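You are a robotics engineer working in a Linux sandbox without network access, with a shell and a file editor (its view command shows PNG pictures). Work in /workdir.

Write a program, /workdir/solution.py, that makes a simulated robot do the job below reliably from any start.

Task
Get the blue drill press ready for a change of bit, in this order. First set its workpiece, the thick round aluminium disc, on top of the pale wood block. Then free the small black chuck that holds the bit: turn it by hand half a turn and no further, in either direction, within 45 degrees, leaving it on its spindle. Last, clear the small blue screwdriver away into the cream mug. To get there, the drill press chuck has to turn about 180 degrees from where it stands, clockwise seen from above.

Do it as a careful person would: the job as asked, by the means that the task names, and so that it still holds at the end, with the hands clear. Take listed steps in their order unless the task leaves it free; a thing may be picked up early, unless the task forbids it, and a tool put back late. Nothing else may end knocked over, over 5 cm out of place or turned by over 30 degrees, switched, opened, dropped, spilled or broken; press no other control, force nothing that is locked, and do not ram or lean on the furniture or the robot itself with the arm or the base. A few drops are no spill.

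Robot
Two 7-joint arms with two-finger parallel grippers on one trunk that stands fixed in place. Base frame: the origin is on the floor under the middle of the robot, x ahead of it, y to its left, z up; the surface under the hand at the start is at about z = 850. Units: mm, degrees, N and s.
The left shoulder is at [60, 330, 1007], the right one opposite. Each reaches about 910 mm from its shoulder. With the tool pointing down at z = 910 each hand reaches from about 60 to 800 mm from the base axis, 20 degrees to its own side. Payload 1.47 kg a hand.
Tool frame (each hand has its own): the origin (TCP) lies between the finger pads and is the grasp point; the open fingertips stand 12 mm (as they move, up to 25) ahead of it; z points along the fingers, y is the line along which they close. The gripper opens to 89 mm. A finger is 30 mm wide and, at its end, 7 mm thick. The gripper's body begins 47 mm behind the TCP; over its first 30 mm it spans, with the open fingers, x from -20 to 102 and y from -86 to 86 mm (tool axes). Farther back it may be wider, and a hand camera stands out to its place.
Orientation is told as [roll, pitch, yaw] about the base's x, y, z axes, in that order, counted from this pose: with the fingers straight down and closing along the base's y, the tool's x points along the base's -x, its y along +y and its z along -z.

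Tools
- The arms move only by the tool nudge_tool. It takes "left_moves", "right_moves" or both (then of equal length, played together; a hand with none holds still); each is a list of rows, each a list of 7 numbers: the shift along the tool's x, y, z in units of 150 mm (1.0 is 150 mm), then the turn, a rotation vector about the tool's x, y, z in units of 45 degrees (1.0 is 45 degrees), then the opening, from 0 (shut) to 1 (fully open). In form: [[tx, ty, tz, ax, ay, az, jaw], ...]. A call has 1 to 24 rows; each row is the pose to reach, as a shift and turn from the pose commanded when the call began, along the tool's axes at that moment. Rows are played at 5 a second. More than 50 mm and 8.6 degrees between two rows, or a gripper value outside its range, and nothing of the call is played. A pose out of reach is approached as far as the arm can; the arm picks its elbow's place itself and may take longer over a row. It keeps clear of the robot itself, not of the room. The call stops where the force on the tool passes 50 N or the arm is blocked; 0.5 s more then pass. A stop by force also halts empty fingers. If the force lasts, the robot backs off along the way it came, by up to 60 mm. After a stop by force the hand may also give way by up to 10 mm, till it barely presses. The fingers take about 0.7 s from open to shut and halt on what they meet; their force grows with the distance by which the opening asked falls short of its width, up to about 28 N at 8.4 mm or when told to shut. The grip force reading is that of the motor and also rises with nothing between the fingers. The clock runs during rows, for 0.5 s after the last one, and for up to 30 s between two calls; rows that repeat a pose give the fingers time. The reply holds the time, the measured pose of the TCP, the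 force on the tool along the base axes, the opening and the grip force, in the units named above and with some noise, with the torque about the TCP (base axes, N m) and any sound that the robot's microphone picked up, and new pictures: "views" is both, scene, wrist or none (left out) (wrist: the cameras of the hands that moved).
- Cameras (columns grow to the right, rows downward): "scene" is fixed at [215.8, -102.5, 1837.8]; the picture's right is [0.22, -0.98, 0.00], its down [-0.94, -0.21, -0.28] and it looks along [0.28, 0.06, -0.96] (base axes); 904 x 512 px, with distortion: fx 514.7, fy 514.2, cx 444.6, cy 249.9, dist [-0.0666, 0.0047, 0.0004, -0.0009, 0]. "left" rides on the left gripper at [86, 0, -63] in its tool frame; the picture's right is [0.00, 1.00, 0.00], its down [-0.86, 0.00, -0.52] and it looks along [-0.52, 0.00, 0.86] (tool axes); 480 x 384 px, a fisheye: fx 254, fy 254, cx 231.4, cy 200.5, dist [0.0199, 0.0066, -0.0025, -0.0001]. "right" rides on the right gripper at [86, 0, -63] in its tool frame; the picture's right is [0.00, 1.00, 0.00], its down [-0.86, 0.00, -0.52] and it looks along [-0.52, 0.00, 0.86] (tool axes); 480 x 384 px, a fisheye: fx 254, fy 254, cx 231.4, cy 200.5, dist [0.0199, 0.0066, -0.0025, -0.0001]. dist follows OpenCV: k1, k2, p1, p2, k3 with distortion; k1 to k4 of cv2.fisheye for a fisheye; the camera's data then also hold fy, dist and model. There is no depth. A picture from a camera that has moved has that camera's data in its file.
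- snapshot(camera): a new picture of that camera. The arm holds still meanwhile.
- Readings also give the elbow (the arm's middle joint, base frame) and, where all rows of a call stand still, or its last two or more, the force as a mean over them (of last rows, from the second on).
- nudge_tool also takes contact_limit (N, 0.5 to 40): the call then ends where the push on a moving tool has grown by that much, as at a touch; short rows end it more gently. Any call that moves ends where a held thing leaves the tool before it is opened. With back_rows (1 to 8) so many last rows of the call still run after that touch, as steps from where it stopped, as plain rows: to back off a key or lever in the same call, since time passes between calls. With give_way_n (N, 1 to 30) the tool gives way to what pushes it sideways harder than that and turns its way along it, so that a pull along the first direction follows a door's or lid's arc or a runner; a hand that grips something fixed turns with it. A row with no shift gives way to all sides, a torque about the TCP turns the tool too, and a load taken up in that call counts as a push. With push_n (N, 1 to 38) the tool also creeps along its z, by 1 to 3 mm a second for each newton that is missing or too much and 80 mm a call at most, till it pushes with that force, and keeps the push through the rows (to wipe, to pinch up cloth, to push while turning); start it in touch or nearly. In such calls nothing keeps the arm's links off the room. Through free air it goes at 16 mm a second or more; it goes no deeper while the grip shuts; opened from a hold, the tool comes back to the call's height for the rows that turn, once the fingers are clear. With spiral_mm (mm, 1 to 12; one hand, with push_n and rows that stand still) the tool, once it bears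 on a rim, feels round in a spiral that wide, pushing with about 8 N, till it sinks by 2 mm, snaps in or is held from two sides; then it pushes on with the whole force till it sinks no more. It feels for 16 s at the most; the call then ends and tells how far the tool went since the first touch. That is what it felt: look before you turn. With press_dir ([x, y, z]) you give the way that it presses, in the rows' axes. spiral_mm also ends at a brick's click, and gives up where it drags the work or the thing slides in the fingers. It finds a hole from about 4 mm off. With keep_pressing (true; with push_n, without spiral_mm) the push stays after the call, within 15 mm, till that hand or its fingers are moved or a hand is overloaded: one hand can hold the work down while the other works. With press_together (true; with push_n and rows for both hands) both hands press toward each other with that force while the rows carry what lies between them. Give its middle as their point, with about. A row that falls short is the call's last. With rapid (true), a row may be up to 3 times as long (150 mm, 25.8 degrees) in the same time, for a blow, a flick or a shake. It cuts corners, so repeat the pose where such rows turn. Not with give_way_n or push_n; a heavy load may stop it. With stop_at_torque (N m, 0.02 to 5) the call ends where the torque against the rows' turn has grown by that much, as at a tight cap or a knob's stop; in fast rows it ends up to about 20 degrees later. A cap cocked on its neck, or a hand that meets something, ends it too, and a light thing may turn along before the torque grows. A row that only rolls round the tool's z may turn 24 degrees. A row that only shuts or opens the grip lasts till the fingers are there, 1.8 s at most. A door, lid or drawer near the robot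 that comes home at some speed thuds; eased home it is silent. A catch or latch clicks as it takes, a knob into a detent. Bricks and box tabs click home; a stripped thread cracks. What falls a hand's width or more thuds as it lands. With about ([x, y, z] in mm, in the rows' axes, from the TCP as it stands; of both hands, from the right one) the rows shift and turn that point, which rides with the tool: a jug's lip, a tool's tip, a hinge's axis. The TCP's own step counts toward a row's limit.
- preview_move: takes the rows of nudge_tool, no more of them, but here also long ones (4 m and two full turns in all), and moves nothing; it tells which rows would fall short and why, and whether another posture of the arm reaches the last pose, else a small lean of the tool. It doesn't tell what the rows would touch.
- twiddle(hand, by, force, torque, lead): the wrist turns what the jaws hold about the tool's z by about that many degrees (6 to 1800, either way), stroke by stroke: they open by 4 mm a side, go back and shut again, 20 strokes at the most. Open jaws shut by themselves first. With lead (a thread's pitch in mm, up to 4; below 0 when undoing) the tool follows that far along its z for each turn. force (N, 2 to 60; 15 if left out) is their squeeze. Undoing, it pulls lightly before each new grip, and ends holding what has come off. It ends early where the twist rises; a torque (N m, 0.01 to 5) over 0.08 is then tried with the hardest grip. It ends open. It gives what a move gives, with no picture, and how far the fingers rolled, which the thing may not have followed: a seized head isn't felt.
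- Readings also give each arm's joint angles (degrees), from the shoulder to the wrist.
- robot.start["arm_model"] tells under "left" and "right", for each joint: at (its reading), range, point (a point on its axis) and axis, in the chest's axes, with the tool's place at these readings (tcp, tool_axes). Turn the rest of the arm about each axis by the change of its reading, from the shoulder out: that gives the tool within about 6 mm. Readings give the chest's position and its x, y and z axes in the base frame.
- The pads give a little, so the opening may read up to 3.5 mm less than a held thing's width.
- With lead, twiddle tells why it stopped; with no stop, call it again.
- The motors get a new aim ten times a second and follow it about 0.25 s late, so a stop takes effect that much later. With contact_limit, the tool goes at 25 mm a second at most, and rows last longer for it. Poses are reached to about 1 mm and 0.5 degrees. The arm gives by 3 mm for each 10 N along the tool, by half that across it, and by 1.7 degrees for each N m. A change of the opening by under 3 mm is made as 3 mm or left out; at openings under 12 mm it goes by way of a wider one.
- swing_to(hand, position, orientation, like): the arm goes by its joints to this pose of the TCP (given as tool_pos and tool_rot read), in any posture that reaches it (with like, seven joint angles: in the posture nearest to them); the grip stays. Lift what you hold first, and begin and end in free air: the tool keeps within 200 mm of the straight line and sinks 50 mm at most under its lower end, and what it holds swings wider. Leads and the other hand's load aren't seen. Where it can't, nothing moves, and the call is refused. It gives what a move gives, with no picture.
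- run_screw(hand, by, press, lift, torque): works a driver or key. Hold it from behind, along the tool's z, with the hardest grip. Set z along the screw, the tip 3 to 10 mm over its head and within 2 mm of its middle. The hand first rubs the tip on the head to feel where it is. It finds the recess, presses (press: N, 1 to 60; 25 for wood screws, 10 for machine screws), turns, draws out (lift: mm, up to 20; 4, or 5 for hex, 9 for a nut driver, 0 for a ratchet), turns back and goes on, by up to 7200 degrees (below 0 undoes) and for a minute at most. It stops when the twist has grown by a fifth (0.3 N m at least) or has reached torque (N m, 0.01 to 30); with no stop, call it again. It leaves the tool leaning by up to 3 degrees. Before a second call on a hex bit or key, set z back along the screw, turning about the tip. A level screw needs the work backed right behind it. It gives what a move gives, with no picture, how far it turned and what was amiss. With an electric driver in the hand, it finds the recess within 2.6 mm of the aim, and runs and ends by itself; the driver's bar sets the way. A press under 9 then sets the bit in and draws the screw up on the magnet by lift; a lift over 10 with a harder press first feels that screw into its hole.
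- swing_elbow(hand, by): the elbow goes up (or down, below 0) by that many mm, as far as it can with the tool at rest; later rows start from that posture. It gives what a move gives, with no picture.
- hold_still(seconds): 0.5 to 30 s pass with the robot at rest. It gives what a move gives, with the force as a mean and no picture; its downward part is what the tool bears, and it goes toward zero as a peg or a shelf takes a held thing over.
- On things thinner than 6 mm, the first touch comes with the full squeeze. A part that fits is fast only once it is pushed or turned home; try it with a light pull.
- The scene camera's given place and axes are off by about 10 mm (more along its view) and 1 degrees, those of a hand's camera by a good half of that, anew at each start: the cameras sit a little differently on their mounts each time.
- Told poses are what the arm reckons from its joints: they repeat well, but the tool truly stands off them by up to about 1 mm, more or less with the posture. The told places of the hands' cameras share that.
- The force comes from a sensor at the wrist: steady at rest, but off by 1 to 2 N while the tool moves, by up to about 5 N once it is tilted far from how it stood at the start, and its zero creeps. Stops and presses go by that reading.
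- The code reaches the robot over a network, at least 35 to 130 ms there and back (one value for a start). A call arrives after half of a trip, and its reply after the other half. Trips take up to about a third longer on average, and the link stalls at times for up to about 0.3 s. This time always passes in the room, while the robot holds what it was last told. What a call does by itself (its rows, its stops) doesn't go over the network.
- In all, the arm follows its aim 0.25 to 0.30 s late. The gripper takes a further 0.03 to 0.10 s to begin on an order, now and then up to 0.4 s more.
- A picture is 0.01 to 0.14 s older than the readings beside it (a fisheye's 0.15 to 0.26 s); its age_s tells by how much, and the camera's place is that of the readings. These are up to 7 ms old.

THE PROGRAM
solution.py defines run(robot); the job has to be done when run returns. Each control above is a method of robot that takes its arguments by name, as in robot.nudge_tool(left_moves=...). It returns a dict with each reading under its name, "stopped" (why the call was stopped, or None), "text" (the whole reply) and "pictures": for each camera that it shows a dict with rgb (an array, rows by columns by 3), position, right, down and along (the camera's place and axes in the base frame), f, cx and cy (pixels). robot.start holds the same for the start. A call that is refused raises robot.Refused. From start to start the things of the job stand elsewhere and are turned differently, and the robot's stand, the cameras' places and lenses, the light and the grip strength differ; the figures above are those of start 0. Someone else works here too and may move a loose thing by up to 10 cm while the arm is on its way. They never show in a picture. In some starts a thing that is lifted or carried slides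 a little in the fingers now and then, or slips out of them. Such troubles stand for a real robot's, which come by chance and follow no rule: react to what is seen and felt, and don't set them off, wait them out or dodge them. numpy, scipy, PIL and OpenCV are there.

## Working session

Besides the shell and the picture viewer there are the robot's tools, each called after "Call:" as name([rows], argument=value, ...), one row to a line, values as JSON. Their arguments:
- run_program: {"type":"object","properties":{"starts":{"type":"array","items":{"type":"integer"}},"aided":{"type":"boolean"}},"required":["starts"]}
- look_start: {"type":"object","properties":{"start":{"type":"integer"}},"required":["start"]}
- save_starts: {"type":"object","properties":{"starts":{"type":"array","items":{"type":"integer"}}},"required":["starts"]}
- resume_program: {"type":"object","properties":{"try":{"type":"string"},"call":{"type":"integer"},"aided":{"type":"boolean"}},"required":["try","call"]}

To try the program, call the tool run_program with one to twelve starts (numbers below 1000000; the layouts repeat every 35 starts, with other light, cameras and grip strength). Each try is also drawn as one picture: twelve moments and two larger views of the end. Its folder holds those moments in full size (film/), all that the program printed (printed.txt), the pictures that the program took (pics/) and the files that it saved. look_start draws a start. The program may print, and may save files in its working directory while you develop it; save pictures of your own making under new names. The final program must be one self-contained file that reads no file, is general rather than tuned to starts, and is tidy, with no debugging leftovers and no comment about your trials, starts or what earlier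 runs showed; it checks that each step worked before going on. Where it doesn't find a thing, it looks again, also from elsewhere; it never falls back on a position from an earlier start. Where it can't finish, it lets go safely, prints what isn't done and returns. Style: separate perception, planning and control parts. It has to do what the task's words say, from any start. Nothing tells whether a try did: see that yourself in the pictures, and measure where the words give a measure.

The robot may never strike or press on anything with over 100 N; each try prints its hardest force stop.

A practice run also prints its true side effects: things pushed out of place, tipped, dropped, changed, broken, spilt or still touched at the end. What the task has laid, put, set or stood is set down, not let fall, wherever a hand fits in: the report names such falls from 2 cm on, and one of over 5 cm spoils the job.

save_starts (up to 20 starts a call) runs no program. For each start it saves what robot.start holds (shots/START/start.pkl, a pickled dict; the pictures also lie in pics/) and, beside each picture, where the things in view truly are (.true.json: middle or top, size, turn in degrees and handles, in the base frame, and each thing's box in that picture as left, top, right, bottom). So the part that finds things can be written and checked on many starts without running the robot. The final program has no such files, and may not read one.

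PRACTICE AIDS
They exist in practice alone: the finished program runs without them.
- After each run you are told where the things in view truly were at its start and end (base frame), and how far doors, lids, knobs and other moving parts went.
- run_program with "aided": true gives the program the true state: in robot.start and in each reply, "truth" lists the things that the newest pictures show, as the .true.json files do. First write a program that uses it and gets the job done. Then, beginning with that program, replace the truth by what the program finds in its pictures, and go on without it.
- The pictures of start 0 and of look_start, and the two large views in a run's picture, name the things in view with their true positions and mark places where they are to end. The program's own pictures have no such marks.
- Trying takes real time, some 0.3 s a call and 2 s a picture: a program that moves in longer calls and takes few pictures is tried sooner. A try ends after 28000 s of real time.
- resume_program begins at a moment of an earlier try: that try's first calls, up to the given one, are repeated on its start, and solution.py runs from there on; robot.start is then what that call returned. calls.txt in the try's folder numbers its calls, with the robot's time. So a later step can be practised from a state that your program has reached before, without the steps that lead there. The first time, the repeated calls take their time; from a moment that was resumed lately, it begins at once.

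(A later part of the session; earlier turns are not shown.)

```bash
cd /workdir && ls -la . src dev | head -100 && wc -l src/*.py && cat dev/build.sh
```

```text
.:
total 144
drwxr-xr-x 11 agent agent   4096 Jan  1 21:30 .
drwxr-xr-x 22 root  root    4096 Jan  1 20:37 ..
drwxr-xr-x  2 agent agent   4096 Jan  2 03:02 __pycache__
drwxr-xr-x  2 agent agent   4096 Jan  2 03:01 dev
drwxr-xr-x  3 agent agent   4096 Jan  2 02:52 out
drwxr-xr-x  2 agent agent   4096 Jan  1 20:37 pics
drwxr-xr-x 82 agent agent   4096 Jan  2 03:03 runs
drwxr-xr-x 37 agent agent   4096 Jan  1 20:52 shots
-rw-r--r--  1 agent agent 101952 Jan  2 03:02 solution.py
drwxr-xr-x  2 agent agent   4096 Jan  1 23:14 src
drwxr-xr-x  3 agent agent   4096 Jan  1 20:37 start0
drwxr-xr-x  2 agent agent   4096 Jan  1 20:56 tools

dev:
total 236
drwxr-xr-x  2 agent agent 4096 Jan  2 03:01 .
drwxr-xr-x 11 agent agent 4096 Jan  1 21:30 ..
-rw-r--r--  1 agent agent 2000 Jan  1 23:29 aided.py
-rw-r--r--  1 agent agent 4448 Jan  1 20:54 base.py
-rw-r--r--  1 agent agent  268 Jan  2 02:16 build.sh
-rw-r--r--  1 agent agent 2365 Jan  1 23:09 c1.py
-rw-r--r--  1 agent agent 1637 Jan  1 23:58 cache.py
-rw-r--r--  1 agent agent 3204 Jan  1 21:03 calib.py
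-rw-r--r--  1 agent agent  629 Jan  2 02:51 calls.py
-rw-r--r--  1 agent agent  784 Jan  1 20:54 e1.py
-rw-r--r--  1 agent agent 2071 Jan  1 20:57 e2.py
-rw-r--r--  1 agent agent 3783 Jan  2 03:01 fault.py
-rw-r--r--  1 agent agent 3744 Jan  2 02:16 feas.py
-rw-r--r--  1 agent agent  898 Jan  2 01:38 k1.py
-rw-r--r--  1 agent agent  853 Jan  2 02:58 k10.py
-rw-r--r--  1 agent agent 1086 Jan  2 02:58 k11.py
-rw-r--r--  1 agent agent 1200 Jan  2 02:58 k12.py
-rw-r--r--  1 agent agent  703 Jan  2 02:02 k2.py
-rw-r--r--  1 agent agent  501 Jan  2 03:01 k3.py
-rw-r--r--  1 agent agent 1290 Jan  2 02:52 k4.py
-rw-r--r--  1 agent agent  488 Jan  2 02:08 k5.py
-rw-r--r--  1 agent agent 1053 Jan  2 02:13 k6.py
-rw-r--r--  1 agent agent 1162 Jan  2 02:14 k7.py
-rw-r--r--  1 agent agent  178 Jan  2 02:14 k8.py
-rw-r--r--  1 agent agent  466 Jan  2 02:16 k9.py
-rw-r--r--  1 agent agent 1202 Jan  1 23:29 lib.py
-rw-r--r--  1 agent agent 2380 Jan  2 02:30 log.py
-rw-r--r--  1 agent agent 1093 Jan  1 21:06 m1.py
-rw-r--r--  1 agent agent 1070 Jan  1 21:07 m2.py
-rw-r--r--  1 agent agent 1277 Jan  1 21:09 m3.py
-rw-r--r--  1 agent agent  279 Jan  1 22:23 mall.sh
-rw-r--r--  1 agent agent 3239 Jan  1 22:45 mock.py
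-rw-r--r--  1 agent agent  914 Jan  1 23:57 mv.py
-rw-r--r--  1 agent agent 1054 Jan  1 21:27 o1.py
-rw-r--r--  1 agent agent 1671 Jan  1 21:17 p1.py
-rw-r--r--  1 agent agent  498 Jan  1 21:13 p2.py
-rw-r--r--  1 agent agent  457 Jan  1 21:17 pall.sh
-rw-r--r--  1 agent agent 1765 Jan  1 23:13 per.py
-rw-r--r--  1 agent agent  717 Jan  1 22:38 pm.py
-rw-r--r--  1 agent agent  955 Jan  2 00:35 rp.py
-rw-r--r--  1 agent agent  828 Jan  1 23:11 sl.py
-rw-r--r--  1 agent agent 1315 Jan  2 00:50 su.py
-rw-r--r--  1 agent agent  497 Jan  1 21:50 sw.py
-rw-r--r--  1 agent agent  394 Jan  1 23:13 t1.py
-rw-r--r--  1 agent agent  879 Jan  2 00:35 t10.py
-rw-r--r--  1 agent agent  842 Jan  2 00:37 t11.py
-rw-r--r--  1 agent agent 1338 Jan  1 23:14 t2.py
-rw-r--r--  1 agent agent  757 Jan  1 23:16 t3.py
-rw-r--r--  1 agent agent 1509 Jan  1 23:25 t4.py
-rw-r--r--  1 agent agent 2978 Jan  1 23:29 t5.py
-rw-r--r--  1 agent agent  735 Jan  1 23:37 t6.py
-rw-r--r--  1 agent agent  775 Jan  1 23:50 t6r.py
-rw-r--r--  1 agent agent  613 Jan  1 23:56 t7.py
-rw-r--r--  1 agent agent 1176 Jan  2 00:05 t8.py
-rw-r--r--  1 agent agent  830 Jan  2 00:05 t8r.py
-rw-r--r--  1 agent agent  478 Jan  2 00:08 t9.py
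-rw-r--r--  1 agent agent  888 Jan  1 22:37 th.py
-rw-r--r--  1 agent agent 1187 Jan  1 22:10 tr.py

src:
total 112
drwxr-xr-x  2 agent agent  4096 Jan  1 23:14 .
drwxr-xr-x 11 agent agent  4096 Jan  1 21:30 ..
-rw-r--r--  1 agent agent  3532 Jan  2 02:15 10_geometry.py
-rw-r--r--  1 agent agent  8506 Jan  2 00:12 20_shapes.py
-rw-r--r--  1 agent agent  6817 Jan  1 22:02 30_robot_model.py
-rw-r--r--  1 agent agent 28546 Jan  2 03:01 40_perception.py
-rw-r--r--  1 agent agent 24336 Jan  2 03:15 50_planning.py
-rw-r--r--  1 agent agent  5034 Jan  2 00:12 60_control.py
-rw-r--r--  1 agent agent 19577 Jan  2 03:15 70_job.py
  121 src/10_geometry.py
  173 src/20_shapes.py
  125 src/30_robot_model.py
  544 src/40_perception.py
  495 src/50_planning.py
  105 src/60_control.py
  428 src/70_job.py
 1991 total
cd /workdir
case $1 in
 log) cat src/*.py dev/log.py > solution.py;;
 fault) (cat src/*.py dev/log.py; echo "_MODE='$2'; _SEED=${3:-0}"; cat dev/fault.py) > solution.py;;
 final) cat src/*.py > solution.py;;
esac
python3 -m py_compile solution.py && wc -l solution.py
```

```bash
cd /workdir && cat src/70_job.py
```

```text
# ======================================================================================================================
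# The job
# ======================================================================================================================

HALF_TURN = 180.0
SQUEEZE = 16.0
WIDTHS = {DISC.name: DISC_WIDTH, DRIVER.name: HANDLE_WIDTH}


@dataclass
class Held:
    hand: str
    name: str
    hold: np.ndarray


class Job:
    def __init__(self, robot):
        self.body = Body(robot)
        self.scene = Scene(self.body)
        self.planner = Planner(self.body.arms, self.body.joints)
        self.held = None
        self.parked = set()
        self.way_back = {}
        self.survey_turns = itertools.cycle((0, 18, -18))
        self.disc_was_lost, self.turnovers = False, 0
        self.turned, self.chuck_left_at = 0.0, None

    def run(self):
        steps = [("find the things", self.survey),
                 ("set the disc on the block", self.move_disc),
                 ("turn the chuck half a turn", self.turn_chuck),
                 ("put the screwdriver into the mug", self.stow_driver),
                 ("check that all still holds", self.review)]
        while steps and self.persist(steps[0][1]):
            steps.pop(0)
        if self.held and not self.persist(self.put_aside, 3):
            self.persist(self.let_go, 1)
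        self.persist(self.park_both)
        print("Not done: " + "; ".join(words for words, _ in steps) if steps else "Done.")

    def persist(self, step, tries=10):
        """Repeats a step from free air until it has worked."""
        for _ in range(tries):
            try:
                self.back_out()
                step()
                return True
            except Trouble as trouble:
                print(f"{step.__name__}: {trouble}")
        return False

    # ---- Getting about ----

    def room(self, left_out=None):
        scene = self.scene
        if not scene.press:
            return Room([UNSEEN.at(upright((620, 0, BENCH_Z)))])
        things = [scene.press, BACKDROP.at(scene.press.pose)]
        if not scene.clutter:
            return Room(things + [UNSEEN.at(scene.press.pose)])
        if scene.driver_stowed:
            things.append(DRIVER_IN_MUG.at(scene.things[MUG.name].pose))
        return Room(things + [thing for name, thing in scene.things.items() if name != left_out], scene.clutter)

    def load(self, hand):
        return load_of(self.held.name, self.held.hold) if self.held and self.held.hand == hand else NO_LOAD

    def travel(self, plans):
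        """Takes the arm to the entry of the best plan that it can get to."""
        for plan in plans[:12]:
            hand, loaded = plan.hand, len(self.load(plan.hand))
            opening = self.body.opening(hand) if loaded else plan.visit.way_in.opening
            route = self.planner.route(self.room(), hand, self.body.joints(hand), plan.first, opening, self.load(hand))
            if route is not None:
                self.parked.discard(hand)
                if not loaded:
                    self.body.set_jaw(hand, opening)
                try:
                    self.body.swing(hand, route)
                except PostureMissed as miss:
                    self.check_grip()
                    self.planner.shunned[hand].append(miss.joints)
                    raise
                return plan
        raise Trouble("no clear way")

    def park(self, hand):
        if hand not in self.parked and not len(self.load(hand)):
            self.travel(self.planner.plans(self.room(), rest_visits(hand), [hand]))
            self.parked.add(hand)

    def park_both(self):
        for hand in HANDS:
            self.park(hand)

    def enter(self, plans):
        """Clears the other arm away and goes to a plan's entry."""
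        if not plans:
            raise Trouble("no way to reach it")
        self.park(other_hand(plans[0].hand))
        return self.travel([plan for plan in plans if plan.hand == plans[0].hand])

    def carry(self, visits):
        """Takes what is held to a visit's entry, gently along straight lines if the arm can."""
        hand, room, plans = self.held.hand, self.room(), self.placings(visits)
        inland = moved(self.scene.press.pose, -EX * 250)
        self.park(other_hand(hand))
        for plan in list({id(plan.visit): plan for plan in plans}.values())[:25]:
            way = self.planner.carry(room, hand, self.body.aim(hand), plan.visit, inland)
            if way:
                self.advance(hand, way, step=14, angle=4)
                return plan
        return self.enter(plans)

    def advance(self, hand, poses, **manner):
        try:
            self.body.reach(hand, poses, **manner)
        finally:
            self.check_grip()

    def approach(self, plan, target=None):
        """Follows the way in up to its last stretch. Looks at each halt, and goes along with small shifts of the target."""
        hand, visit, planned_for = plan.hand, plan.visit, self.scene.things.get(target)
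        for stage in range(len(visit.way_in.poses) - 1):
            if stage:
                self.advance(hand, [visit.way_in.poses[stage]], step=15, touch=8 if self.held else None)
            self.scene.update(self.views(hand, "scene"), target)
            self.check_grip()
            if target in self.scene.lost:
                self.planner.shunned[hand].append(plan.first)
                raise Trouble(f"the {target} is not seen where it was")
            way_so_far = visit.way_in.poses[:stage + 1]
            if target:
                visit = plan.visit.carried(self.scene.things[target].pose @ inverse(planned_for.pose))
            distance, angle = gap_between(visit.spot, plan.visit.spot)
            if distance > 10 or angle > 10:
                raise Trouble(f"the {target} has moved")
            if not np.isfinite(self.planner.hand_cost(self.room(None if self.held else target), visit, -2.5)):
                raise Trouble("something is in the way")
            self.way_back[hand] = (way_so_far + [visit.way_in.poses[stage + 1]])[::-1]
        return visit

    def leave(self, hand, visit):
        self.way_back[hand] = visit.way_out.poses
        self.advance(hand, visit.way_out.poses[1:], step=12)
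        del self.way_back[hand]

    def back_out(self):
        """Returns the hands to free air."""
        for hand in list(self.way_back):
            self.body.glide(hand, rest_of(self.way_back.pop(hand), self.body.pose(hand)), step=12, touch=25)
        self.check_grip()

    def check_grip(self):
        held = self.held
        if held and self.body.opening(held.hand) < WIDTHS[held.name] * 0.9 - 4:
            self.held = None
            self.scene.lost[held.name] = self.body.pose(held.hand)[:3, 3] * (1, 1, 0) + EZ * BENCH_Z
            raise Trouble(f"the {held.name} slipped out")

    # ---- Looking ----

    def views(self, *cameras):
        load = moved_balls(self.body.pose(self.held.hand), self.load(self.held.hand)) if self.held else NO_LOAD
        return [self.scene.view(camera, load) for camera in cameras]

    def look_from(self, visits, hands):
        """Takes one of the hands to one of the looks, and tells what its camera sees there."""
        plan = self.enter(self.planner.plans(self.room(), visits, hands, spare=15))
        return self.views(plan.hand)

    def survey(self):
        scene, views, aside = self.scene, [], next(self.survey_turns)
        if not scene.press:
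            scene.spot_press(self.views(*CAMERAS))
        for hand in HANDS:
            if not scene.press:
                ahead = look_visits(np.array([600, 0, BENCH_Z]), aside + np.array([0, 20, -20]), (10, 0, 20), (500, 560))
                scene.spot_press(self.look_from(ahead, [hand]) + self.views("scene"))
        if not scene.press:
            raise Trouble("no drill press is seen")
        for hand in HANDS[::-1]:
            for visits in survey_visits(scene.press, hand, aside):
                views += self.look_from(visits, [hand])
        self.park_both()
        scene.take_stock(views, *self.views("scene"))

    def find(self, *names):
        """Makes sure of the places of things, looking from more and more sides for any that is lost."""
        busy = [self.held.hand] if self.held else []
        self.scene.update(self.views("scene", *busy))
        for name in names:
            views = []
            for visits in search_visits(self.scene.press, self.scene.lost[name]) if name in self.scene.lost else ():
                try:
                    views += self.look_from(visits, [hand for hand in HANDS if hand not in busy])
                except Trouble:
                    continue
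                views += self.views("scene")
                self.scene.update(views, name)
                if name not in self.scene.lost:
                    break
            if name in self.scene.lost:
                raise Trouble(f"the {name} is not to be found")

    # ---- Picking and placing ----

    def choose(self, name, picks, places):
        """The pick plans whose hold also allows a placing, the cheapest pair first."""
        room, pairs = self.room(name), {}
        plans = self.planner.plans(room, picks)
        for plan in plans:
            key, here = (plan.hand, plan.visit.kind), self.body.joints(plan.hand)
            if key not in pairs and sum(map(np.isfinite, pairs.values())) < 5:
                after = self.planner.plans(room, places(plan.visit.hold), [plan.hand])
                pairs[key] = min((place.cost + (travel(plan.last, place.first) - travel(here, place.first)) / 2
                                  for place in after), default=np.inf)
        plans = [replace(plan, cost=plan.cost + pairs.get((plan.hand, plan.visit.kind), np.inf)) for plan in plans]
        return sorted((plan for plan in plans if np.isfinite(plan.cost)), key=lambda plan: plan.cost)

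    def bring(self, name, picks, places, target):
        """Takes a thing to its target and tells by which hand. If its grip won't do there, it is laid out and taken anew."""
        def suitable(thing, cramped=False):
            return self.choose(name, picks(thing, self.room(name), cramped), places)

        if not self.held:
            thing, room = self.scene.things[name], self.room(name)
            self.pick(name, suitable(thing) or suitable(thing, True) or self.planner.plans(room, picks(thing, room, True)))
        if not self.placings(places(self.held.hold)):
            self.lay_out(suitable)
            self.pick(name, suitable(self.scene.things[name]))
        return self.place(places(self.held.hold), target)

    def placings(self, visits):
        """Plans for the hand that holds something; its grip may lie a little off the one that was planned."""
        room, hands = self.room(), [self.held.hand]
        return self.planner.plans(room, visits, hands) or self.planner.plans(room, visits, hands, spare=-1.5)

    def lay_out(self, suitable):
        """Lays what is held on the bench, in a pose for which there are suitable picks."""
        tried = []
        for plan in self.placings(self.bench_places(self.held.name, self.held.hold)):
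            lying = plan.visit.spot @ self.held.hold
            if len(tried) < 12 and all(np.greater(gap_between(lying, pose), (80, 40)).any() for pose in tried):
                tried.append(lying)
                if suitable(SHAPES[self.held.name].at(lying)):
                    self.place([plan.visit])
                    return
        raise Trouble("no free spot to change the grip")

    def pick(self, name, plans):
        plan = self.enter(plans)
        visit = self.approach(plan, name)
        self.grip(plan, name, visit.spot, visit.spot @ visit.hold)
        self.leave(plan.hand, visit)

    def grip(self, plan, name, spot, lying):
        """Goes the last stretch to a spot and shuts the fingers on a thing that lies in the given pose."""
        try:
            self.body.reach(plan.hand, [spot], step=5, touch=8)
            width = self.body.set_jaw(plan.hand, WIDTHS[name] - SQUEEZE)
            if not -5 < width - WIDTHS[name] < 3:
                raise Trouble(f"the fingers closed to {width:.0f} mm at the {name}")
        except Trouble:
            self.body.set_jaw(plan.hand, plan.visit.way_in.opening)
            self.planner.shunned[plan.hand].append(plan.first)
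            self.scene.lost[name] = lying[:3, 3]
            raise
        self.held = Held(plan.hand, name, inverse(self.body.pose(plan.hand)) @ lying)
        del self.scene.things[name]

    def place(self, visits, target=None):
        """Carries what is held to a visit and sets it down there."""
        hand = self.held.hand
        visit = self.approach(self.carry(visits), target)
        self.set_down(visit.spot, visit.way_out.opening, target)
        if target == MUG.name:
            self.doubt_driver()
        self.leave(hand, visit.carried(frame(self.body.pose(hand)[:3, 3] - visit.spot[:3, 3])))
        return hand

    def set_down(self, spot, opening, support=None):
        """Lowers what is held towards a spot until it touches, and lets go."""
        held = self.held
        touched = self.body.glide(held.hand, [shifted(spot, -EZ * 12)], step=1.5, touch=4)
        self.check_grip()
        if not touched:
            if support:
                self.scene.lost[support] = self.scene.things[support].position
            raise Trouble(f"the {held.name} found no support")
        self.scene.things[held.name], self.held = SHAPES[held.name].at(spot @ held.hold), None
        self.body.set_jaw(held.hand, opening)

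    def bench_places(self, name, hold):
        return set_downs(name, hold, WIDTHS[name], free_spots(self.room(name), self.scene.press, name)[:400], leans=(0, -10, 10))

    def put_aside(self):
        if self.held:
            self.place(self.bench_places(self.held.name, self.held.hold))

    def let_go(self):
        """Lowers what is held onto whatever is below it."""
        if self.held:
            hand, width, start = self.held.hand, WIDTHS[self.held.name], self.body.pose(self.held.hand)
            self.body.glide(hand, [shifted(start, EZ * (BENCH_Z - start[2, 3]))], step=4, touch=4)
            self.held = None
            self.body.set_jaw(hand, width + 20)
            self.body.glide(hand, [start], touch=25)

    # ---- The steps ----

    def move_disc(self):
        """Sets the disc on the block; after a fall, it also sees to it that the disc lies the right way up."""
        self.set_disc_on_block()
        while self.disc_was_lost and self.turnovers < 4 and self.disc_is_face_down():
            self.turnovers += 1
            self.turn_disc_over()
            self.set_disc_on_block()
        self.disc_was_lost = False

    def set_disc_on_block(self):
        def places(hold):
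            return disc_places(self.scene.things[BLOCK.name], hold)

        self.disc_was_lost |= DISC.name in self.scene.lost
        self.find(BLOCK.name, DISC.name)
        if not self.held and self.scene.disc_is_on_block():
            return
        hand = self.bring(DISC.name, disc_picks, places, BLOCK.name)
        self.scene.update(self.views(hand, "scene"), DISC.name)
        if DISC.name in self.scene.lost or not self.scene.disc_is_on_block():
            raise Trouble("the disc is not seen in the middle of the block")

    def disc_is_face_down(self):
        """Looks for the gleam of the chamfer from several sides."""
        disc, dull = self.scene.things[DISC.name], 0
        for visits in close_looks(disc.position):
            try:
                view, = self.look_from(visits, HANDS)
            except Trouble:
                continue
            if (seen := sighting(disc, [view], self.scene.others(DISC.name))).sure:
                if chamfer_gleam(seen.thing, view) > 0.1:
                    return False
                dull += 1
            if dull == 3:
                break
        return dull > 1

    def turn_disc_over(self):
        def turnovers(disc):
            return self.planner.plans(self.room(DISC.name), disc_turnovers(disc))

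        if not turnovers(self.scene.things[DISC.name]):
            picks = disc_picks(self.scene.things[DISC.name], self.room(DISC.name))
            self.pick(DISC.name, self.choose(DISC.name, picks, functools.partial(self.bench_places, DISC.name)))
            self.lay_out(turnovers)
        plan = self.enter(turnovers(self.scene.things[DISC.name]))
        hand, way = plan.hand, self.approach(plan, DISC.name).way_out
        try:
            for roll, hold in zip((way.poses[:6], way.poses[6:12]), plan.visit.kind):
                self.grip(plan, DISC.name, roll[0], roll[0] @ hold)
                self.advance(hand, roll[1:-1], step=10, angle=5)
                self.set_down(roll[-1], way.opening)
        finally:
            self.way_back[hand] = retreat(self.body.aim(hand))
        self.back_out()
        self.scene.update(self.views(hand, "scene"), DISC.name)

    def turn_chuck(self):
        self.find()
        plan = self.enter(self.planner.plans(self.room(), chuck_visits(self.scene.press)))
        hand, (stroke,), visit = plan.hand, plan.visit.kind, self.approach(plan)
        pivot, grip = self.scene.press.position, visit.spot
        self.body.reach(hand, [grip], step=5, touch=8)
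        while self.turned < HALF_TURN - CHUCK_FLAT / 2:
            self.body.reach(hand, [grip])
            try:
                self.stroke(hand, [swung(grip, pivot, -EZ * angle) for angle in np.linspace(0, stroke, 7)[1:]])
            finally:
                self.body.set_jaw(hand, visit.way_in.opening)
                self.way_back[hand] = [backed(self.body.aim(hand), by) for by in (0, 45, 120)]
        self.back_out()

    def stroke(self, hand, arc):
        """Grips the chuck and turns it along an arc. The pads square it to its nearest flat, which is counted too."""
        width = self.body.set_jaw(hand, 0)
        if abs(width - CHUCK_WIDTH) > 6:
            raise Trouble(f"the fingers closed to {width:.0f} mm at the chuck")
        gripped_at = closing_yaw(self.body.pose(hand))
        if self.chuck_left_at is not None:
            self.turned += wrapped(self.chuck_left_at - gripped_at, CHUCK_FLAT)
        stopped = self.body.glide(hand, arc, twist=1.2)
        self.chuck_left_at = closing_yaw(self.body.pose(hand))
        self.turned += wrapped(gripped_at - self.chuck_left_at)
        if stopped or abs(self.body.opening(hand) - width) > 4:
            raise Trouble(f"the chuck did not follow ({stopped})")

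    def stow_driver(self):
        def places(hold):
            return driver_places(self.scene.things[MUG.name], hold)

        self.find(MUG.name, DRIVER.name)
        if self.scene.driver_stowed:
            return
        hand = self.bring(DRIVER.name, driver_picks, places, MUG.name)
        self.scene.update(self.views(hand))
        self.find(DRIVER.name)
        if not self.scene.driver_stowed:
            raise Trouble("the screwdriver is not in the mug")

    def doubt_driver(self):
        """Takes the screwdriver for lost until it is seen in the mug."""
        self.scene.things.pop(DRIVER.name, None)
        self.scene.lost[DRIVER.name] = self.scene.things[MUG.name].position
        self.scene.driver_stowed = False

    def review(self):
        """With the hands clear, looks whether both things are still in their places, and puts right what isn't."""
        self.park_both()
        self.move_disc()
        self.doubt_driver()
        self.stow_driver()


def run(robot):
    Job(robot).run()
```

```bash
cd /workdir && cat src/50_planning.py
```

```text
# ======================================================================================================================
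# Planning
# ======================================================================================================================

PALM_GAP = 4.0
TRUNK = Thing("trunk", (
    Box((-220, -450, 600), (170, 450, 750)),
    Rod((60, 330, 750), (60, 330, 1040), 75),
    Rod((60, -330, 750), (60, -330, 1040), 75),
    Box((-260, -130, 750), (-20, 130, 1800)),
))


@dataclass
class Room:
    """What the arms must not touch: things, clutter and all below a floor."""
    things: list
    clutter: object = None
    floor: float = BENCH_Z

    def distance(self, points, limit=100.0):
        result = points[..., 2] - self.floor
        for thing in self.things:
            result = np.minimum(result, thing.distance(points, limit))
        return np.minimum(result, self.clutter.distance(points)) if self.clutter else result

    def clearance(self, poses, balls):
        """For each tool pose, the least gap between the room and the balls that ride with the tool."""
        if not len(balls):
            return np.full(len(poses), np.inf)
        return (self.distance(riding(poses, balls), 75.0) - balls[:, 3]).min(axis=1)

    def admits(self, poses, opening):
        return self.clearance(poses, palm_balls(opening)) > PALM_GAP


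def load_of(name, hold):
    """The balls of a carried thing in the tool frame; hold is its pose there."""
    return moved_balls(hold, FILLING[name])


@dataclass
class Leg:
    """A straight-line motion of the tool through poses, with one opening and load."""
    poses: list
    opening: float
    load: np.ndarray = field(default_factory=lambda: NO_LOAD)


@dataclass
class Visit:
    """One way to do something: in from free air to where the fingers act, and out again."""
    way_in: Leg
    way_out: Leg
    cost: float = 0.0
    hold: np.ndarray = None
    kind: tuple = ()

    @property
    def entry(self):
        return self.way_in.poses[0]

    @property
    def spot(self):
        return self.way_in.poses[-1]

    def carried(self, motion):
        """The same visit after its object has made a motion."""
        way_in, way_out = (replace(leg, poses=[motion @ pose for pose in leg.poses]) for leg in (self.way_in, self.way_out))
        return replace(self, way_in=way_in, way_out=way_out)


@dataclass
class Plan:
    hand: str
    visit: Visit
    first: np.ndarray
    last: np.ndarray
    cost: float


def backed(pose, by):
    return pose @ frame(-EZ * by)


def retreat(spot):
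    return [spot, shifted(backed(spot, 45), EZ * 5), shifted(backed(spot, 100), EZ * 40)]


def stay(pose, opening=FULL_OPENING, load=NO_LOAD, cost=0.0):
    leg = Leg([pose], opening, load)
    return Visit(leg, leg, cost)


def rest_visits(hand):
    side = 1 if hand == "left" else -1
    return [stay(frame((220, side * 600, 1200), leaning(heading, 0))) for heading in range(0, 360, 30)]


def look_visits(target, headings, tilts, distances):
    """Poses whose camera looks at a target; each list begins with the value that is liked best."""
    visits = []
    for (i, heading), (j, tilt), (k, distance) in itertools.product(*map(enumerate, (headings, tilts, distances))):
        axes = leaning(heading, tilt)
        visits.append(stay(frame(target - axes @ (CAMERA_AT + CAMERA_ALONG * distance), axes), cost=2.0 * (i + j + k)))
    return visits


def survey_visits(press, hand, aside):
    """Three sets of looks at the hand's side of the press and of the bench, all turned aside by an angle."""
    looks = {"right": (((-170, -50, 0), 20, 0), ((-50, 0, 70), 45, 25), ((-50, 20, 70), -15, 30)),
             "left": (((-150, 220, 0), -20, 0), ((-50, 60, 70), -45, 25), ((-30, 230, 70), 15, 25))}
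    side = 1 if hand == "right" else -1
    return [look_visits(moved(press.pose, np.array(target)), heading + aside + side * np.array([0, 15, -15, 30, -30]),
                        (tilt, tilt + 10, tilt - 10), (400, 440, 480, 540)) for target, heading, tilt in looks[hand]]


def search_visits(press, place):
    """Sets of looks from above: at a place from three sides, then along the bench."""
    looks = [(place, heading) for heading in (0, 55, -55)]
    looks += [(moved(press.pose, np.array([-170, y, 0])), 0) for y in (-100, 120, 340)]
    return [look_visits(target, heading + np.array([0, 15, -15, 30, -30]), (0, -15, 15), (300, 360, 430))
            for target, heading in looks]


def close_looks(place):
    """Sets of near looks at a place, from all round."""
    return [look_visits(place, heading + np.array([0, 15, -15]), (0, 10, -10), (230, 260)) for heading in (0, 100, -100, 50, -50, 180)]


def pinch(point, axes, width):
    """The tool pose that puts the lowest spot of the fingertips, closed to a width, at a point."""
    corner = np.array([-np.sign(round(axes[2, 0], 2)) * FINGER_WIDTH / 2, 0, fingertip_ahead(width)])
    return frame(point - axes @ corner, axes)


def ways_down(spot):
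    """Ways from free air down to a spot, straight or from aside, each with its cost."""
    return [([shifted(spot, EZ * 90 + aside), shifted(spot, EZ * 30 + aside * 0.7), shifted(spot, EZ * 20), spot], norm(aside) / 150)
            for aside in [np.zeros(3)] + [turn(EZ * angle) @ EX * 90 for angle in range(0, 360, 45)]]


def disc_grip(tilt, spin=0, short=0):
    """A tool pose in the frame of a disc that lies flat; the fingers may stop short of its middle."""
    return pinch(-EZ * 6 - EX * short, leaning(0, tilt, spin), DISC_WIDTH)


def disc_frames(disc, step=10):
    """The frames that suit the disc as it lies, flat or on its rim: z along its axis and y level."""
    if abs(disc.pose[2, 2]) > 0.5:
        return [upright(disc.position, heading) for heading in range(-180, 180, step)]
    heading = np.degrees(np.arctan2(disc.pose[1, 2], disc.pose[0, 2]))
    return [swung(upright(disc.position, heading + about), disc.position, turn(EZ * heading) @ EY * over)
            for about in (0, 180) for over in (-90, 90)]


def disc_picks(disc, room, cramped=False):
    """Grips across the disc, from above or leaning in under the spindle, with the camera low or high.

    Where it is cramped, there are more leans and more ways to them, and shallow grips that drag it nearer first."""
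    visits, lift = [], np.clip(BENCH_Z + 70 - disc.position[2], 22, 45)
    leans = ((0, 0), (25, 0), (45, 0), (50, 0), (55, 0), (45, 180), (70, 180), (76, 180))
    shorts, opening = [0], DISC_WIDTH + 26
    if cramped:
        leans = itertools.product((0, 15, 30, 45, 54, 60, 66, 72), (0, 180))
        shorts, opening = (0, 3, 6, 9, 12), DISC_WIDTH + 12
    for (tilt, spin), lying in itertools.product(leans, disc_frames(disc, 5 if cramped else 10)):
        spots = lying @ np.array([disc_grip(tilt, spin, short) for short in shorts])
        back = -unit(spots[0, :3, 2] * (1, 1, 0)) * min(1, tilt)
        for spot, short in list(itertools.compress(zip(spots, shorts), room.admits(spots, opening)))[:1]:
            hold, drag = inverse(spot) @ lying, 25 if short > 6 else 0
            ways = [([shifted(spot, EZ * 70 + back * 110), shifted(backed(spot, 45), EZ * 5), spot],
                     [shifted(spot, EZ * up + back * out) for up, out in ((0, 0), (0, drag), (12, drag + 4), (14, 45), (lift, 100))], 0)]
            if cramped and not drag:
                ways += [(way, way[::-1], cost) for way, cost in ways_down(spot)]
            visits += [Visit(Leg(way_in, opening), Leg(way_out, DISC_WIDTH, load_of(DISC.name, hold)), cost + 2 * short, hold,
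                             (tilt, spin, short)) for way_in, way_out, cost in ways]
    return visits


def set_downs(name, hold, width, poses, cost=0.0, leans=(0,)):
    """Visits that lower a held thing straight down into any of these poses, level or leaning by some degrees."""
    visits, load = [], load_of(name, hold)
    for pose, lean in itertools.product(poses, leans):
        spot = pose @ inverse(hold)
        leant = swung(spot, pose[:3, 3], spot[:3, 1] * lean)
        spot = shifted(leant, EZ * (moved(spot, load[:, :3])[:, 2].min() - moved(leant, load[:, :3])[:, 2].min()))
        back = backed(spot, 70)[:3, 3] - spot[:3, 3]
        way_in = Leg([shifted(spot, back * (1, 1, 0) + EZ * 45), shifted(spot, EZ * 14), spot], width, load)
        visits.append(Visit(way_in, Leg(retreat(spot), width + 24), cost + abs(lean) / 2, hold))
    return visits


def disc_places(block, hold):
    visits = []
    for along in (0, -20, 20):
        point = moved(block.pose, np.array([along, 0, BLOCK_SIZE[2] + DISC_HEIGHT / 2]))
        poses = [upright(point, heading) for heading in range(-180, 180, 10)]
        visits += set_downs(DISC.name, hold, DISC_WIDTH, poses, abs(along) / 8)
    return visits


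def disc_turnovers(disc):
    """Grips that roll the disc onto its rim, take it anew there without leaving it, and roll it onto its other face."""
    visits, rise = [], (DISC_WIDTH - DISC_HEIGHT) / 2
    for lying, lean, sense in itertools.product(disc_frames(disc), (-25, -15, -5), (-45, 45)):
        first, last = lying @ disc_grip(lean - sense), lying @ disc_grip(lean + sense)
        quarter = turn_vector(last[:3, :3] @ first[:3, :3].T)
        up, down = ([shifted(swung(grip, disc.position, way * share), EZ * lift) for share, lift in
                     ((0, 0), (0, rise + 10), (1 / 3, rise + 10), (2 / 3, rise + 10), (1, rise + 10), (1, rise))]
                    for grip, way in ((first, quarter), (last, -quarter)))
        visits.append(Visit(Leg(retreat(first)[::-1], DISC_WIDTH + 26), Leg(up + down[::-1] + retreat(last)[1:], DISC_WIDTH + 10),
                            kind=(inverse(first) @ lying, inverse(last) @ lying)))
    return visits


def chuck_grip(press, heading, tilt, spin):
    """The pads' upper edges cross the spindle just under the quill, where the chuck is widest."""
    axes = leaning(heading, tilt, spin)
    edge = np.array([np.sign(axes[2, 0]) * FINGER_WIDTH / 2, 0, fingertip_ahead(CHUCK_WIDTH) - 17])
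    height = CHUCK_TOP - 6 - 5 / np.tan(np.radians(tilt))
    return frame(moved(press.pose, EZ * height) - axes @ edge, axes)


def chuck_visits(press):
    """Strokes round the spindle, clockwise seen from above, by one of the chuck's flats or most of one."""
    visits = []
    leans = ((50, 0), (60, 0), (70, 0), (80, 0), (90, 180))
    for heading, (tilt, spin), stroke in itertools.product(range(20, -91, -5), leans, (CHUCK_FLAT, 21)):
        spot = chuck_grip(press, yaw_of(press.pose) + heading, tilt, spin)
        arc = [swung(spot, press.position, -EZ * angle) for angle in np.linspace(0, stroke, 6)]
        way_in = Leg([backed(spot, 120), backed(spot, 45), spot], CHUCK_WIDTH + 22)
        way_out = Leg(arc + [backed(arc[-1], 45), backed(arc[-1], 120)], CHUCK_WIDTH + 22)
        visits.append(Visit(way_in, way_out, (CHUCK_FLAT - stroke) / 3, kind=(stroke,)))
    return visits


def driver_picks(driver, room, cramped=False):
    """Grips near the handle's end, leaning towards the tip; where it is cramped, any grip that gets it out."""
    visits, leans, spots, opening = [], (0, 15, 30, 45), (-22, -12), HANDLE_WIDTH + 18
    if cramped:
        leans, spots, opening = (-45, -30, -15, 0, 15, 30, 45, 60), (-22, -5, 10, 25), HANDLE_WIDTH + 12
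    for lean, spin, along in itertools.product(leans, (0, 180), spots):
        point = moved(driver.pose, EX * (along + (6 if lean == 0 else 0))) - EZ * (HANDLE_WIDTH / 2 - 1.2)
        spot = pinch(point, leaning(yaw_of(driver.pose), lean, spin), HANDLE_WIDTH)
        if room.admits(spot[None], opening)[0]:
            hold = inverse(spot) @ driver.pose
            visits += [Visit(Leg(way, opening), Leg(way[::-1], HANDLE_WIDTH, load_of(DRIVER.name, hold)),
                             cost + abs(lean - 20) / 30 + (along + 22) / 40, hold, (lean, spin, along))
                       for way, cost in ways_down(spot)]
    return visits


def free_spots(room, press, name):
    """Poses on the open bench in front of the press where a thing could lie, the roomiest first."""
    places = itertools.product(range(-280, -120, 30), range(-120, 260, 30), range(0, 360, 30))
    poses = np.array([press.pose @ upright((x, y, -SHAPES[name].solids[0].low[2]), yaw) for x, y, yaw in places])
    space = replace(room, floor=0.0).clearance(poses, FILLING[name])
    on_bench = riding(inverse(press.pose) @ poses, FILLING[name])[..., 0].min(axis=1) > -300
    return [poses[i] for i in np.argsort(-space, kind="stable") if space[i] > 25 and on_bench[i]]


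def driver_places(mug, hold):
    """The screwdriver goes tip first to the mug's floor, upright or slanting a little."""
    visits = []
    for heading, slant, off in itertools.product(range(-180, 180, 15), (-10, 0, 10, 20), (0, -8, 8)):
        ahead = turn(EZ * heading) @ EX
        axes = turn(EZ * heading) @ turn(EY * (90 + slant)) @ turn(EX * 180)
        tip = mug.position + EZ * MUG_FLOOR + ahead * (off - slant * 0.8)
        spot = frame(tip - axes @ DRIVER_TIP, axes) @ inverse(hold)
        above = shifted(spot, mug.position + EZ * (MUG_HEIGHT + 15) - tip)
        way_in = Leg([shifted(above, EZ * 5 - ahead * 70), above, shifted(spot, EZ * 14), spot],
                     HANDLE_WIDTH, load_of(DRIVER.name, hold))
        way_out = Leg([spot, backed(spot, 40), shifted(backed(spot, 90), EZ * 50)], HANDLE_WIDTH + 20)
        visits.append(Visit(way_in, way_out, abs(slant - 5) / 20 + abs(off) / 16, hold))
    return visits


class Planner:
    """Chooses among visits and postures, and finds ways between postures."""

    def __init__(self, arms, joints_of):
        self.arms, self.joints_of = arms, joints_of
        self.shunned = {hand: [] for hand in HANDS}
        self.random = np.random.default_rng(0)

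    def plans(self, room, visits, hands=HANDS, spare=0.0):
        """All plans that do one of the visits without touching the room, the best first."""
        rated = [(self.hand_cost(room, visit, spare), visit) for visit in visits]
        rated = [pair for pair in rated if np.isfinite(pair[0])]
        plans = []
        for hand in hands:
            shoulder = self.arms[hand].points[0]
            within = [pair for pair in rated if norm(backed(pair[1].spot, 247)[:3, 3] - shoulder) < 730]
            within.sort(key=lambda pair: pair[0])
            batches = (within[first:first + 200] for first in range(0, len(within), 200))
            plans += next(filter(None, (self._postures(room, hand, batch, spare) for batch in batches)), [])
        return sorted(plans, key=lambda plan: plan.cost)

    @staticmethod
    def _track(leg):
        return np.array(leg.poses[:1] + sampled(leg.poses, 20, 10))

    def hand_cost(self, room, visit, spare):
        """What a visit costs the hand alone; infinite where it would touch more than what the load is lifted off."""
        cost = visit.cost
        for leg, free_end in ((visit.way_in, 0), (visit.way_out, -1)):
            track = self._track(leg)
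            palm = room.clearance(track, palm_balls(leg.opening)) - spare
            if palm.min() < PALM_GAP:
                return np.inf
            load = room.clearance(track, leg.load)
            if leg is visit.way_out:
                load -= min(load[0], 0)
            tips = np.minimum(room.clearance(track, finger_balls(leg.opening)), load) - spare
            if tips.min() < -0.5 or min(tips[free_end], palm[free_end]) < 12:
                return np.inf
            cost += 20 / min(palm.min(), 30)
        return cost

    def _seeds(self, hand, entries):
        """Postures to start the search from: the present one, and elbow and wrist on either side."""
        arm = self.arms[hand]
        towards = entries[:, :2, 3] - arm.points[0, :2]
        azimuth = np.degrees(np.arctan2(towards[:, 1], towards[:, 0])) * arm.axes[0, 2]
        seeds = [np.tile(self.joints_of(hand), (len(entries), 1))]
        for swivel, (roll, bend) in itertools.product((-40, 0, 40), ((0, 70), (-90, 30), (90, 30), (-150, -40), (150, -40))):
            seed = np.tile([0.0, 10, swivel, 90, roll, bend, 0], (len(entries), 1))
            seed[:, 0] = azimuth - swivel
            miss = arm.poses(seed)[:, :3, :3].transpose(0, 2, 1) @ entries[:, :3, :3]
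            sense = np.sign(arm.axes[6] @ arm.tool[:3, 2])
            seed[:, 6] = sense * np.degrees(np.arctan2(miss[:, 1, 0] - miss[:, 0, 1], miss[:, 0, 0] + miss[:, 1, 1]))
            seeds.append(seed)
        return np.stack(seeds, axis=1)

    def _postures(self, room, hand, rated, spare, from_here=False):
        """Follows each visit with the arm as its own controller would, from several postures or the present one."""
        if not rated:
            return []
        arm = self.arms[hand]
        tracks = [np.concatenate([self._track(visit.way_in), self._track(visit.way_out)]) for _, visit in rated]
        length = max(map(len, tracks))
        tracks = np.array([track[np.minimum(np.arange(length), len(track) - 1)] for track in tracks])
        seeds = self._seeds(hand, tracks[:, 0])[:, :1 if from_here else None]
        which = np.repeat(np.arange(len(rated)), seeds.shape[1])
        first = joints = seeds.reshape(-1, 7)
        strain = np.zeros(len(which))
        for step in range(length):
            before = joints
            joints, good = arm.solve(tracks[which, step], joints, 4 if step else 25)
            if step:
                good &= np.abs(joints - before).max(axis=1) < 25
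            else:
                first = joints
            limits, ease = arm.room(joints), arm.ease(joints)
            good &= (limits > 8) & (ease > 18)
            strain = np.maximum(strain, 15 / np.minimum(limits, 30) + 60 / np.clip(ease, 1, 80))
            if step % 3 == 0 or step == length - 1:
                gap = self._arm_clearance(room, hand, joints) - spare
                good &= gap > 10
                strain = np.maximum(strain, 40 / np.clip(gap, 1, 100))
            which, first, joints, strain = which[good], first[good], joints[good], strain[good]
            if not len(which):
                return []
        here = self.joints_of(hand)
        return [Plan(hand, rated[index][1], start, end, rated[index][0] + extra + travel(here, start) / 2)
                for index, start, end, extra in zip(which, first, joints, strain)]

    def _arm_clearance(self, room, hand, joints, other_too=False):
        """The least gap between the arm's links and the room, and between the arm and the robot itself."""
        arm = self.arms[hand]
        centres, radii = arm.link_balls(joints)
        gap = (room.distance(centres) - radii).min(axis=1)
        lower, upper = arm.link_of_ball > 1, arm.link_of_ball <= 3
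        gap = np.minimum(gap, (TRUNK.distance(centres[:, lower], 150) - radii[lower]).min(axis=1))
        palm = riding(arm.poses(joints), HAND_HULL)
        gap = np.minimum(gap, (TRUNK.distance(palm, 150) - HAND_HULL[:, 3]).min(axis=1))
        gap = np.minimum(gap, gap_of_balls(palm, HAND_HULL[:, 3], centres[:, upper], radii[upper]))
        for posture in self.shunned[hand]:
            gap[np.abs(joints - posture).max(axis=1) < 10] = 0
        if other_too:
            other = self.arms[other_hand(hand)]
            others, other_radii = other.all_balls(self.joints_of(other.hand))
            gap = np.minimum(gap, gap_of_balls(*arm.all_balls(joints), others, other_radii) - 15)
        return gap

    def route(self, room, hand, start, goal, opening, load=NO_LOAD):
        """Postures from start to goal with clear straight joint motions between them, or None."""
        arm = self.arms[hand]
        balls = np.concatenate([finger_balls(opening)[::3], palm_balls(opening), load])
        ends = arm.poses(np.array([start, goal]))[:, :3, 3]

        def gaps(joints):
            poses = arm.poses(joints)
            gap = np.minimum(room.clearance(poses, balls), self._arm_clearance(room, hand, joints, True))
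            if len(load):
                gap[distance_from_line(poses[:, :3, 3], *ends) > 170] = 0
            return gap

        end_gaps = gaps(np.array([start, goal]))
        if end_gaps[1] < 5:
            return None

        def clear(joints):
            away = np.abs(joints[:, None] - [start, goal]).max(axis=2)
            return gaps(joints) > np.minimum(30, (end_gaps - 3 + 0.5 * np.maximum(away - 6, 0)).min(axis=1))

        for scatter in (15, 30, 50):
            nodes = start + self.random.random((250, 1)) * (goal - start) + self.random.normal(0, scatter, (250, 7))
            nodes = nodes[(arm.room(nodes) > 10) & (arm.ease(nodes) > 30)]
            nodes = np.concatenate([[start, goal], nodes[clear(nodes)] if len(nodes) else nodes])
            path = shortest_clear_path(nodes, travel(nodes[:, None], nodes[None]) + 0.1, clear, 2.5)
            if path is not None:
                return path
        return None

    def carry(self, room, hand, start, visit, inland):
        """Tool poses that take the load to a visit's entry low over the bench and turn it no more than needed, or None.

        The way keeps between its ends and an inland point, so that what slips falls softly and stays on the bench."""
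        leg, spin = visit.way_in, turn_vector(visit.entry[:3, :3] @ start[:3, :3].T)
        balls = np.concatenate([finger_balls(leg.opening)[::3], palm_balls(leg.opening)])
        ends = np.array([[*start[:3, 3], 0], [*visit.entry[:3, 3], 2 * norm(spin)]])
        over_things = replace(room, floor=room.floor + BLOCK_SIZE[2] - 12)

        def poses(nodes):
            result = np.tile(start, (len(nodes), 1, 1))
            result[:, :3, :3], result[:, :3, 3] = turn(nodes[:, 3:] / 2 * unit(spin)) @ start[:3, :3], nodes[:, :3]
            return result

        def gaps(nodes):
            return np.minimum(over_things.clearance(poses(nodes), balls), room.clearance(poses(nodes), leg.load) + 8)

        end_gaps = gaps(ends)

        def clear(nodes):
            return gaps(nodes) > np.minimum(22, (end_gaps - 2 + 0.1 * norm(nodes[:, None] - ends)).min(axis=1))

        corners = np.array([*ends, [*inland[:2], ends[:, 2].max() + 60, 0]])
        nodes = self.random.uniform(corners.min(axis=0), corners.max(axis=0), (300, 4))
        nodes[::2, 2] = ends[:, 2].min() + self.random.uniform(0, 30, 150)
        nodes = np.concatenate([ends, nodes[clear(nodes)]])
        height = np.maximum(riding(poses(nodes), leg.load)[..., 2].mean(axis=1) - room.floor, 50)
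        path = shortest_clear_path(nodes, (norm(nodes[:, None] - nodes) + 20) * (height[:, None] + height), clear, 10)
        if path is None:
            return None
        way = list(poses(path))
        whole = replace(visit, way_in=replace(leg, poses=way + leg.poses[1:]))
        return way[1:] if self._postures(room, hand, [(0, whole)], 0, from_here=True) else None


def travel(a, b):
    return norm((a - b) * (1, 1, 1, 1, 0.7, 0.7, 0.5)) / 50


def other_hand(hand):
    return HANDS[1 - HANDS.index(hand)]


def gap_of_balls(centres, radii, others, other_radii):
    return (norm(centres[:, :, None] - others[:, None]) - radii[:, None] - other_radii).min(axis=(1, 2))


def distance_from_line(points, a, b):
    share = np.clip((points - a) @ (b - a) / ((b - a) @ (b - a) + 1e-9), 0, 1)
    return norm(points - a - share[:, None] * (b - a))


def rest_of(way, pose):
    """The poses of a way that still lie ahead of a tool which is on it."""
    gaps = [distance_from_line(pose[None, :3, 3], a[:3, 3], b[:3, 3])[0] for a, b in zip(way, way[1:])]
    return way[int(np.argmin(gaps)) + 1:]


def shortest_clear_path(nodes, lengths, clear, step):
    """From node 0 to node 1; a link is checked only once the shortest path needs it."""
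    checked = set()
    for _ in range(250):
        previous = dijkstra(lengths, indices=0, return_predecessors=True)[1]
        if previous[1] < 0:
            return None
        path = [1]
        while path[0] != 0:
            path.insert(0, previous[path[0]])
        for a, b in zip(path, path[1:]):
            count = int(np.abs(nodes[a] - nodes[b]).max() / step) + 2
            if (a, b) not in checked and not clear(np.linspace(nodes[a], nodes[b], count)).all():
                lengths[a, b] = lengths[b, a] = np.inf
                break
            checked.add((a, b))
        else:
            return nodes[path]
    return None
```

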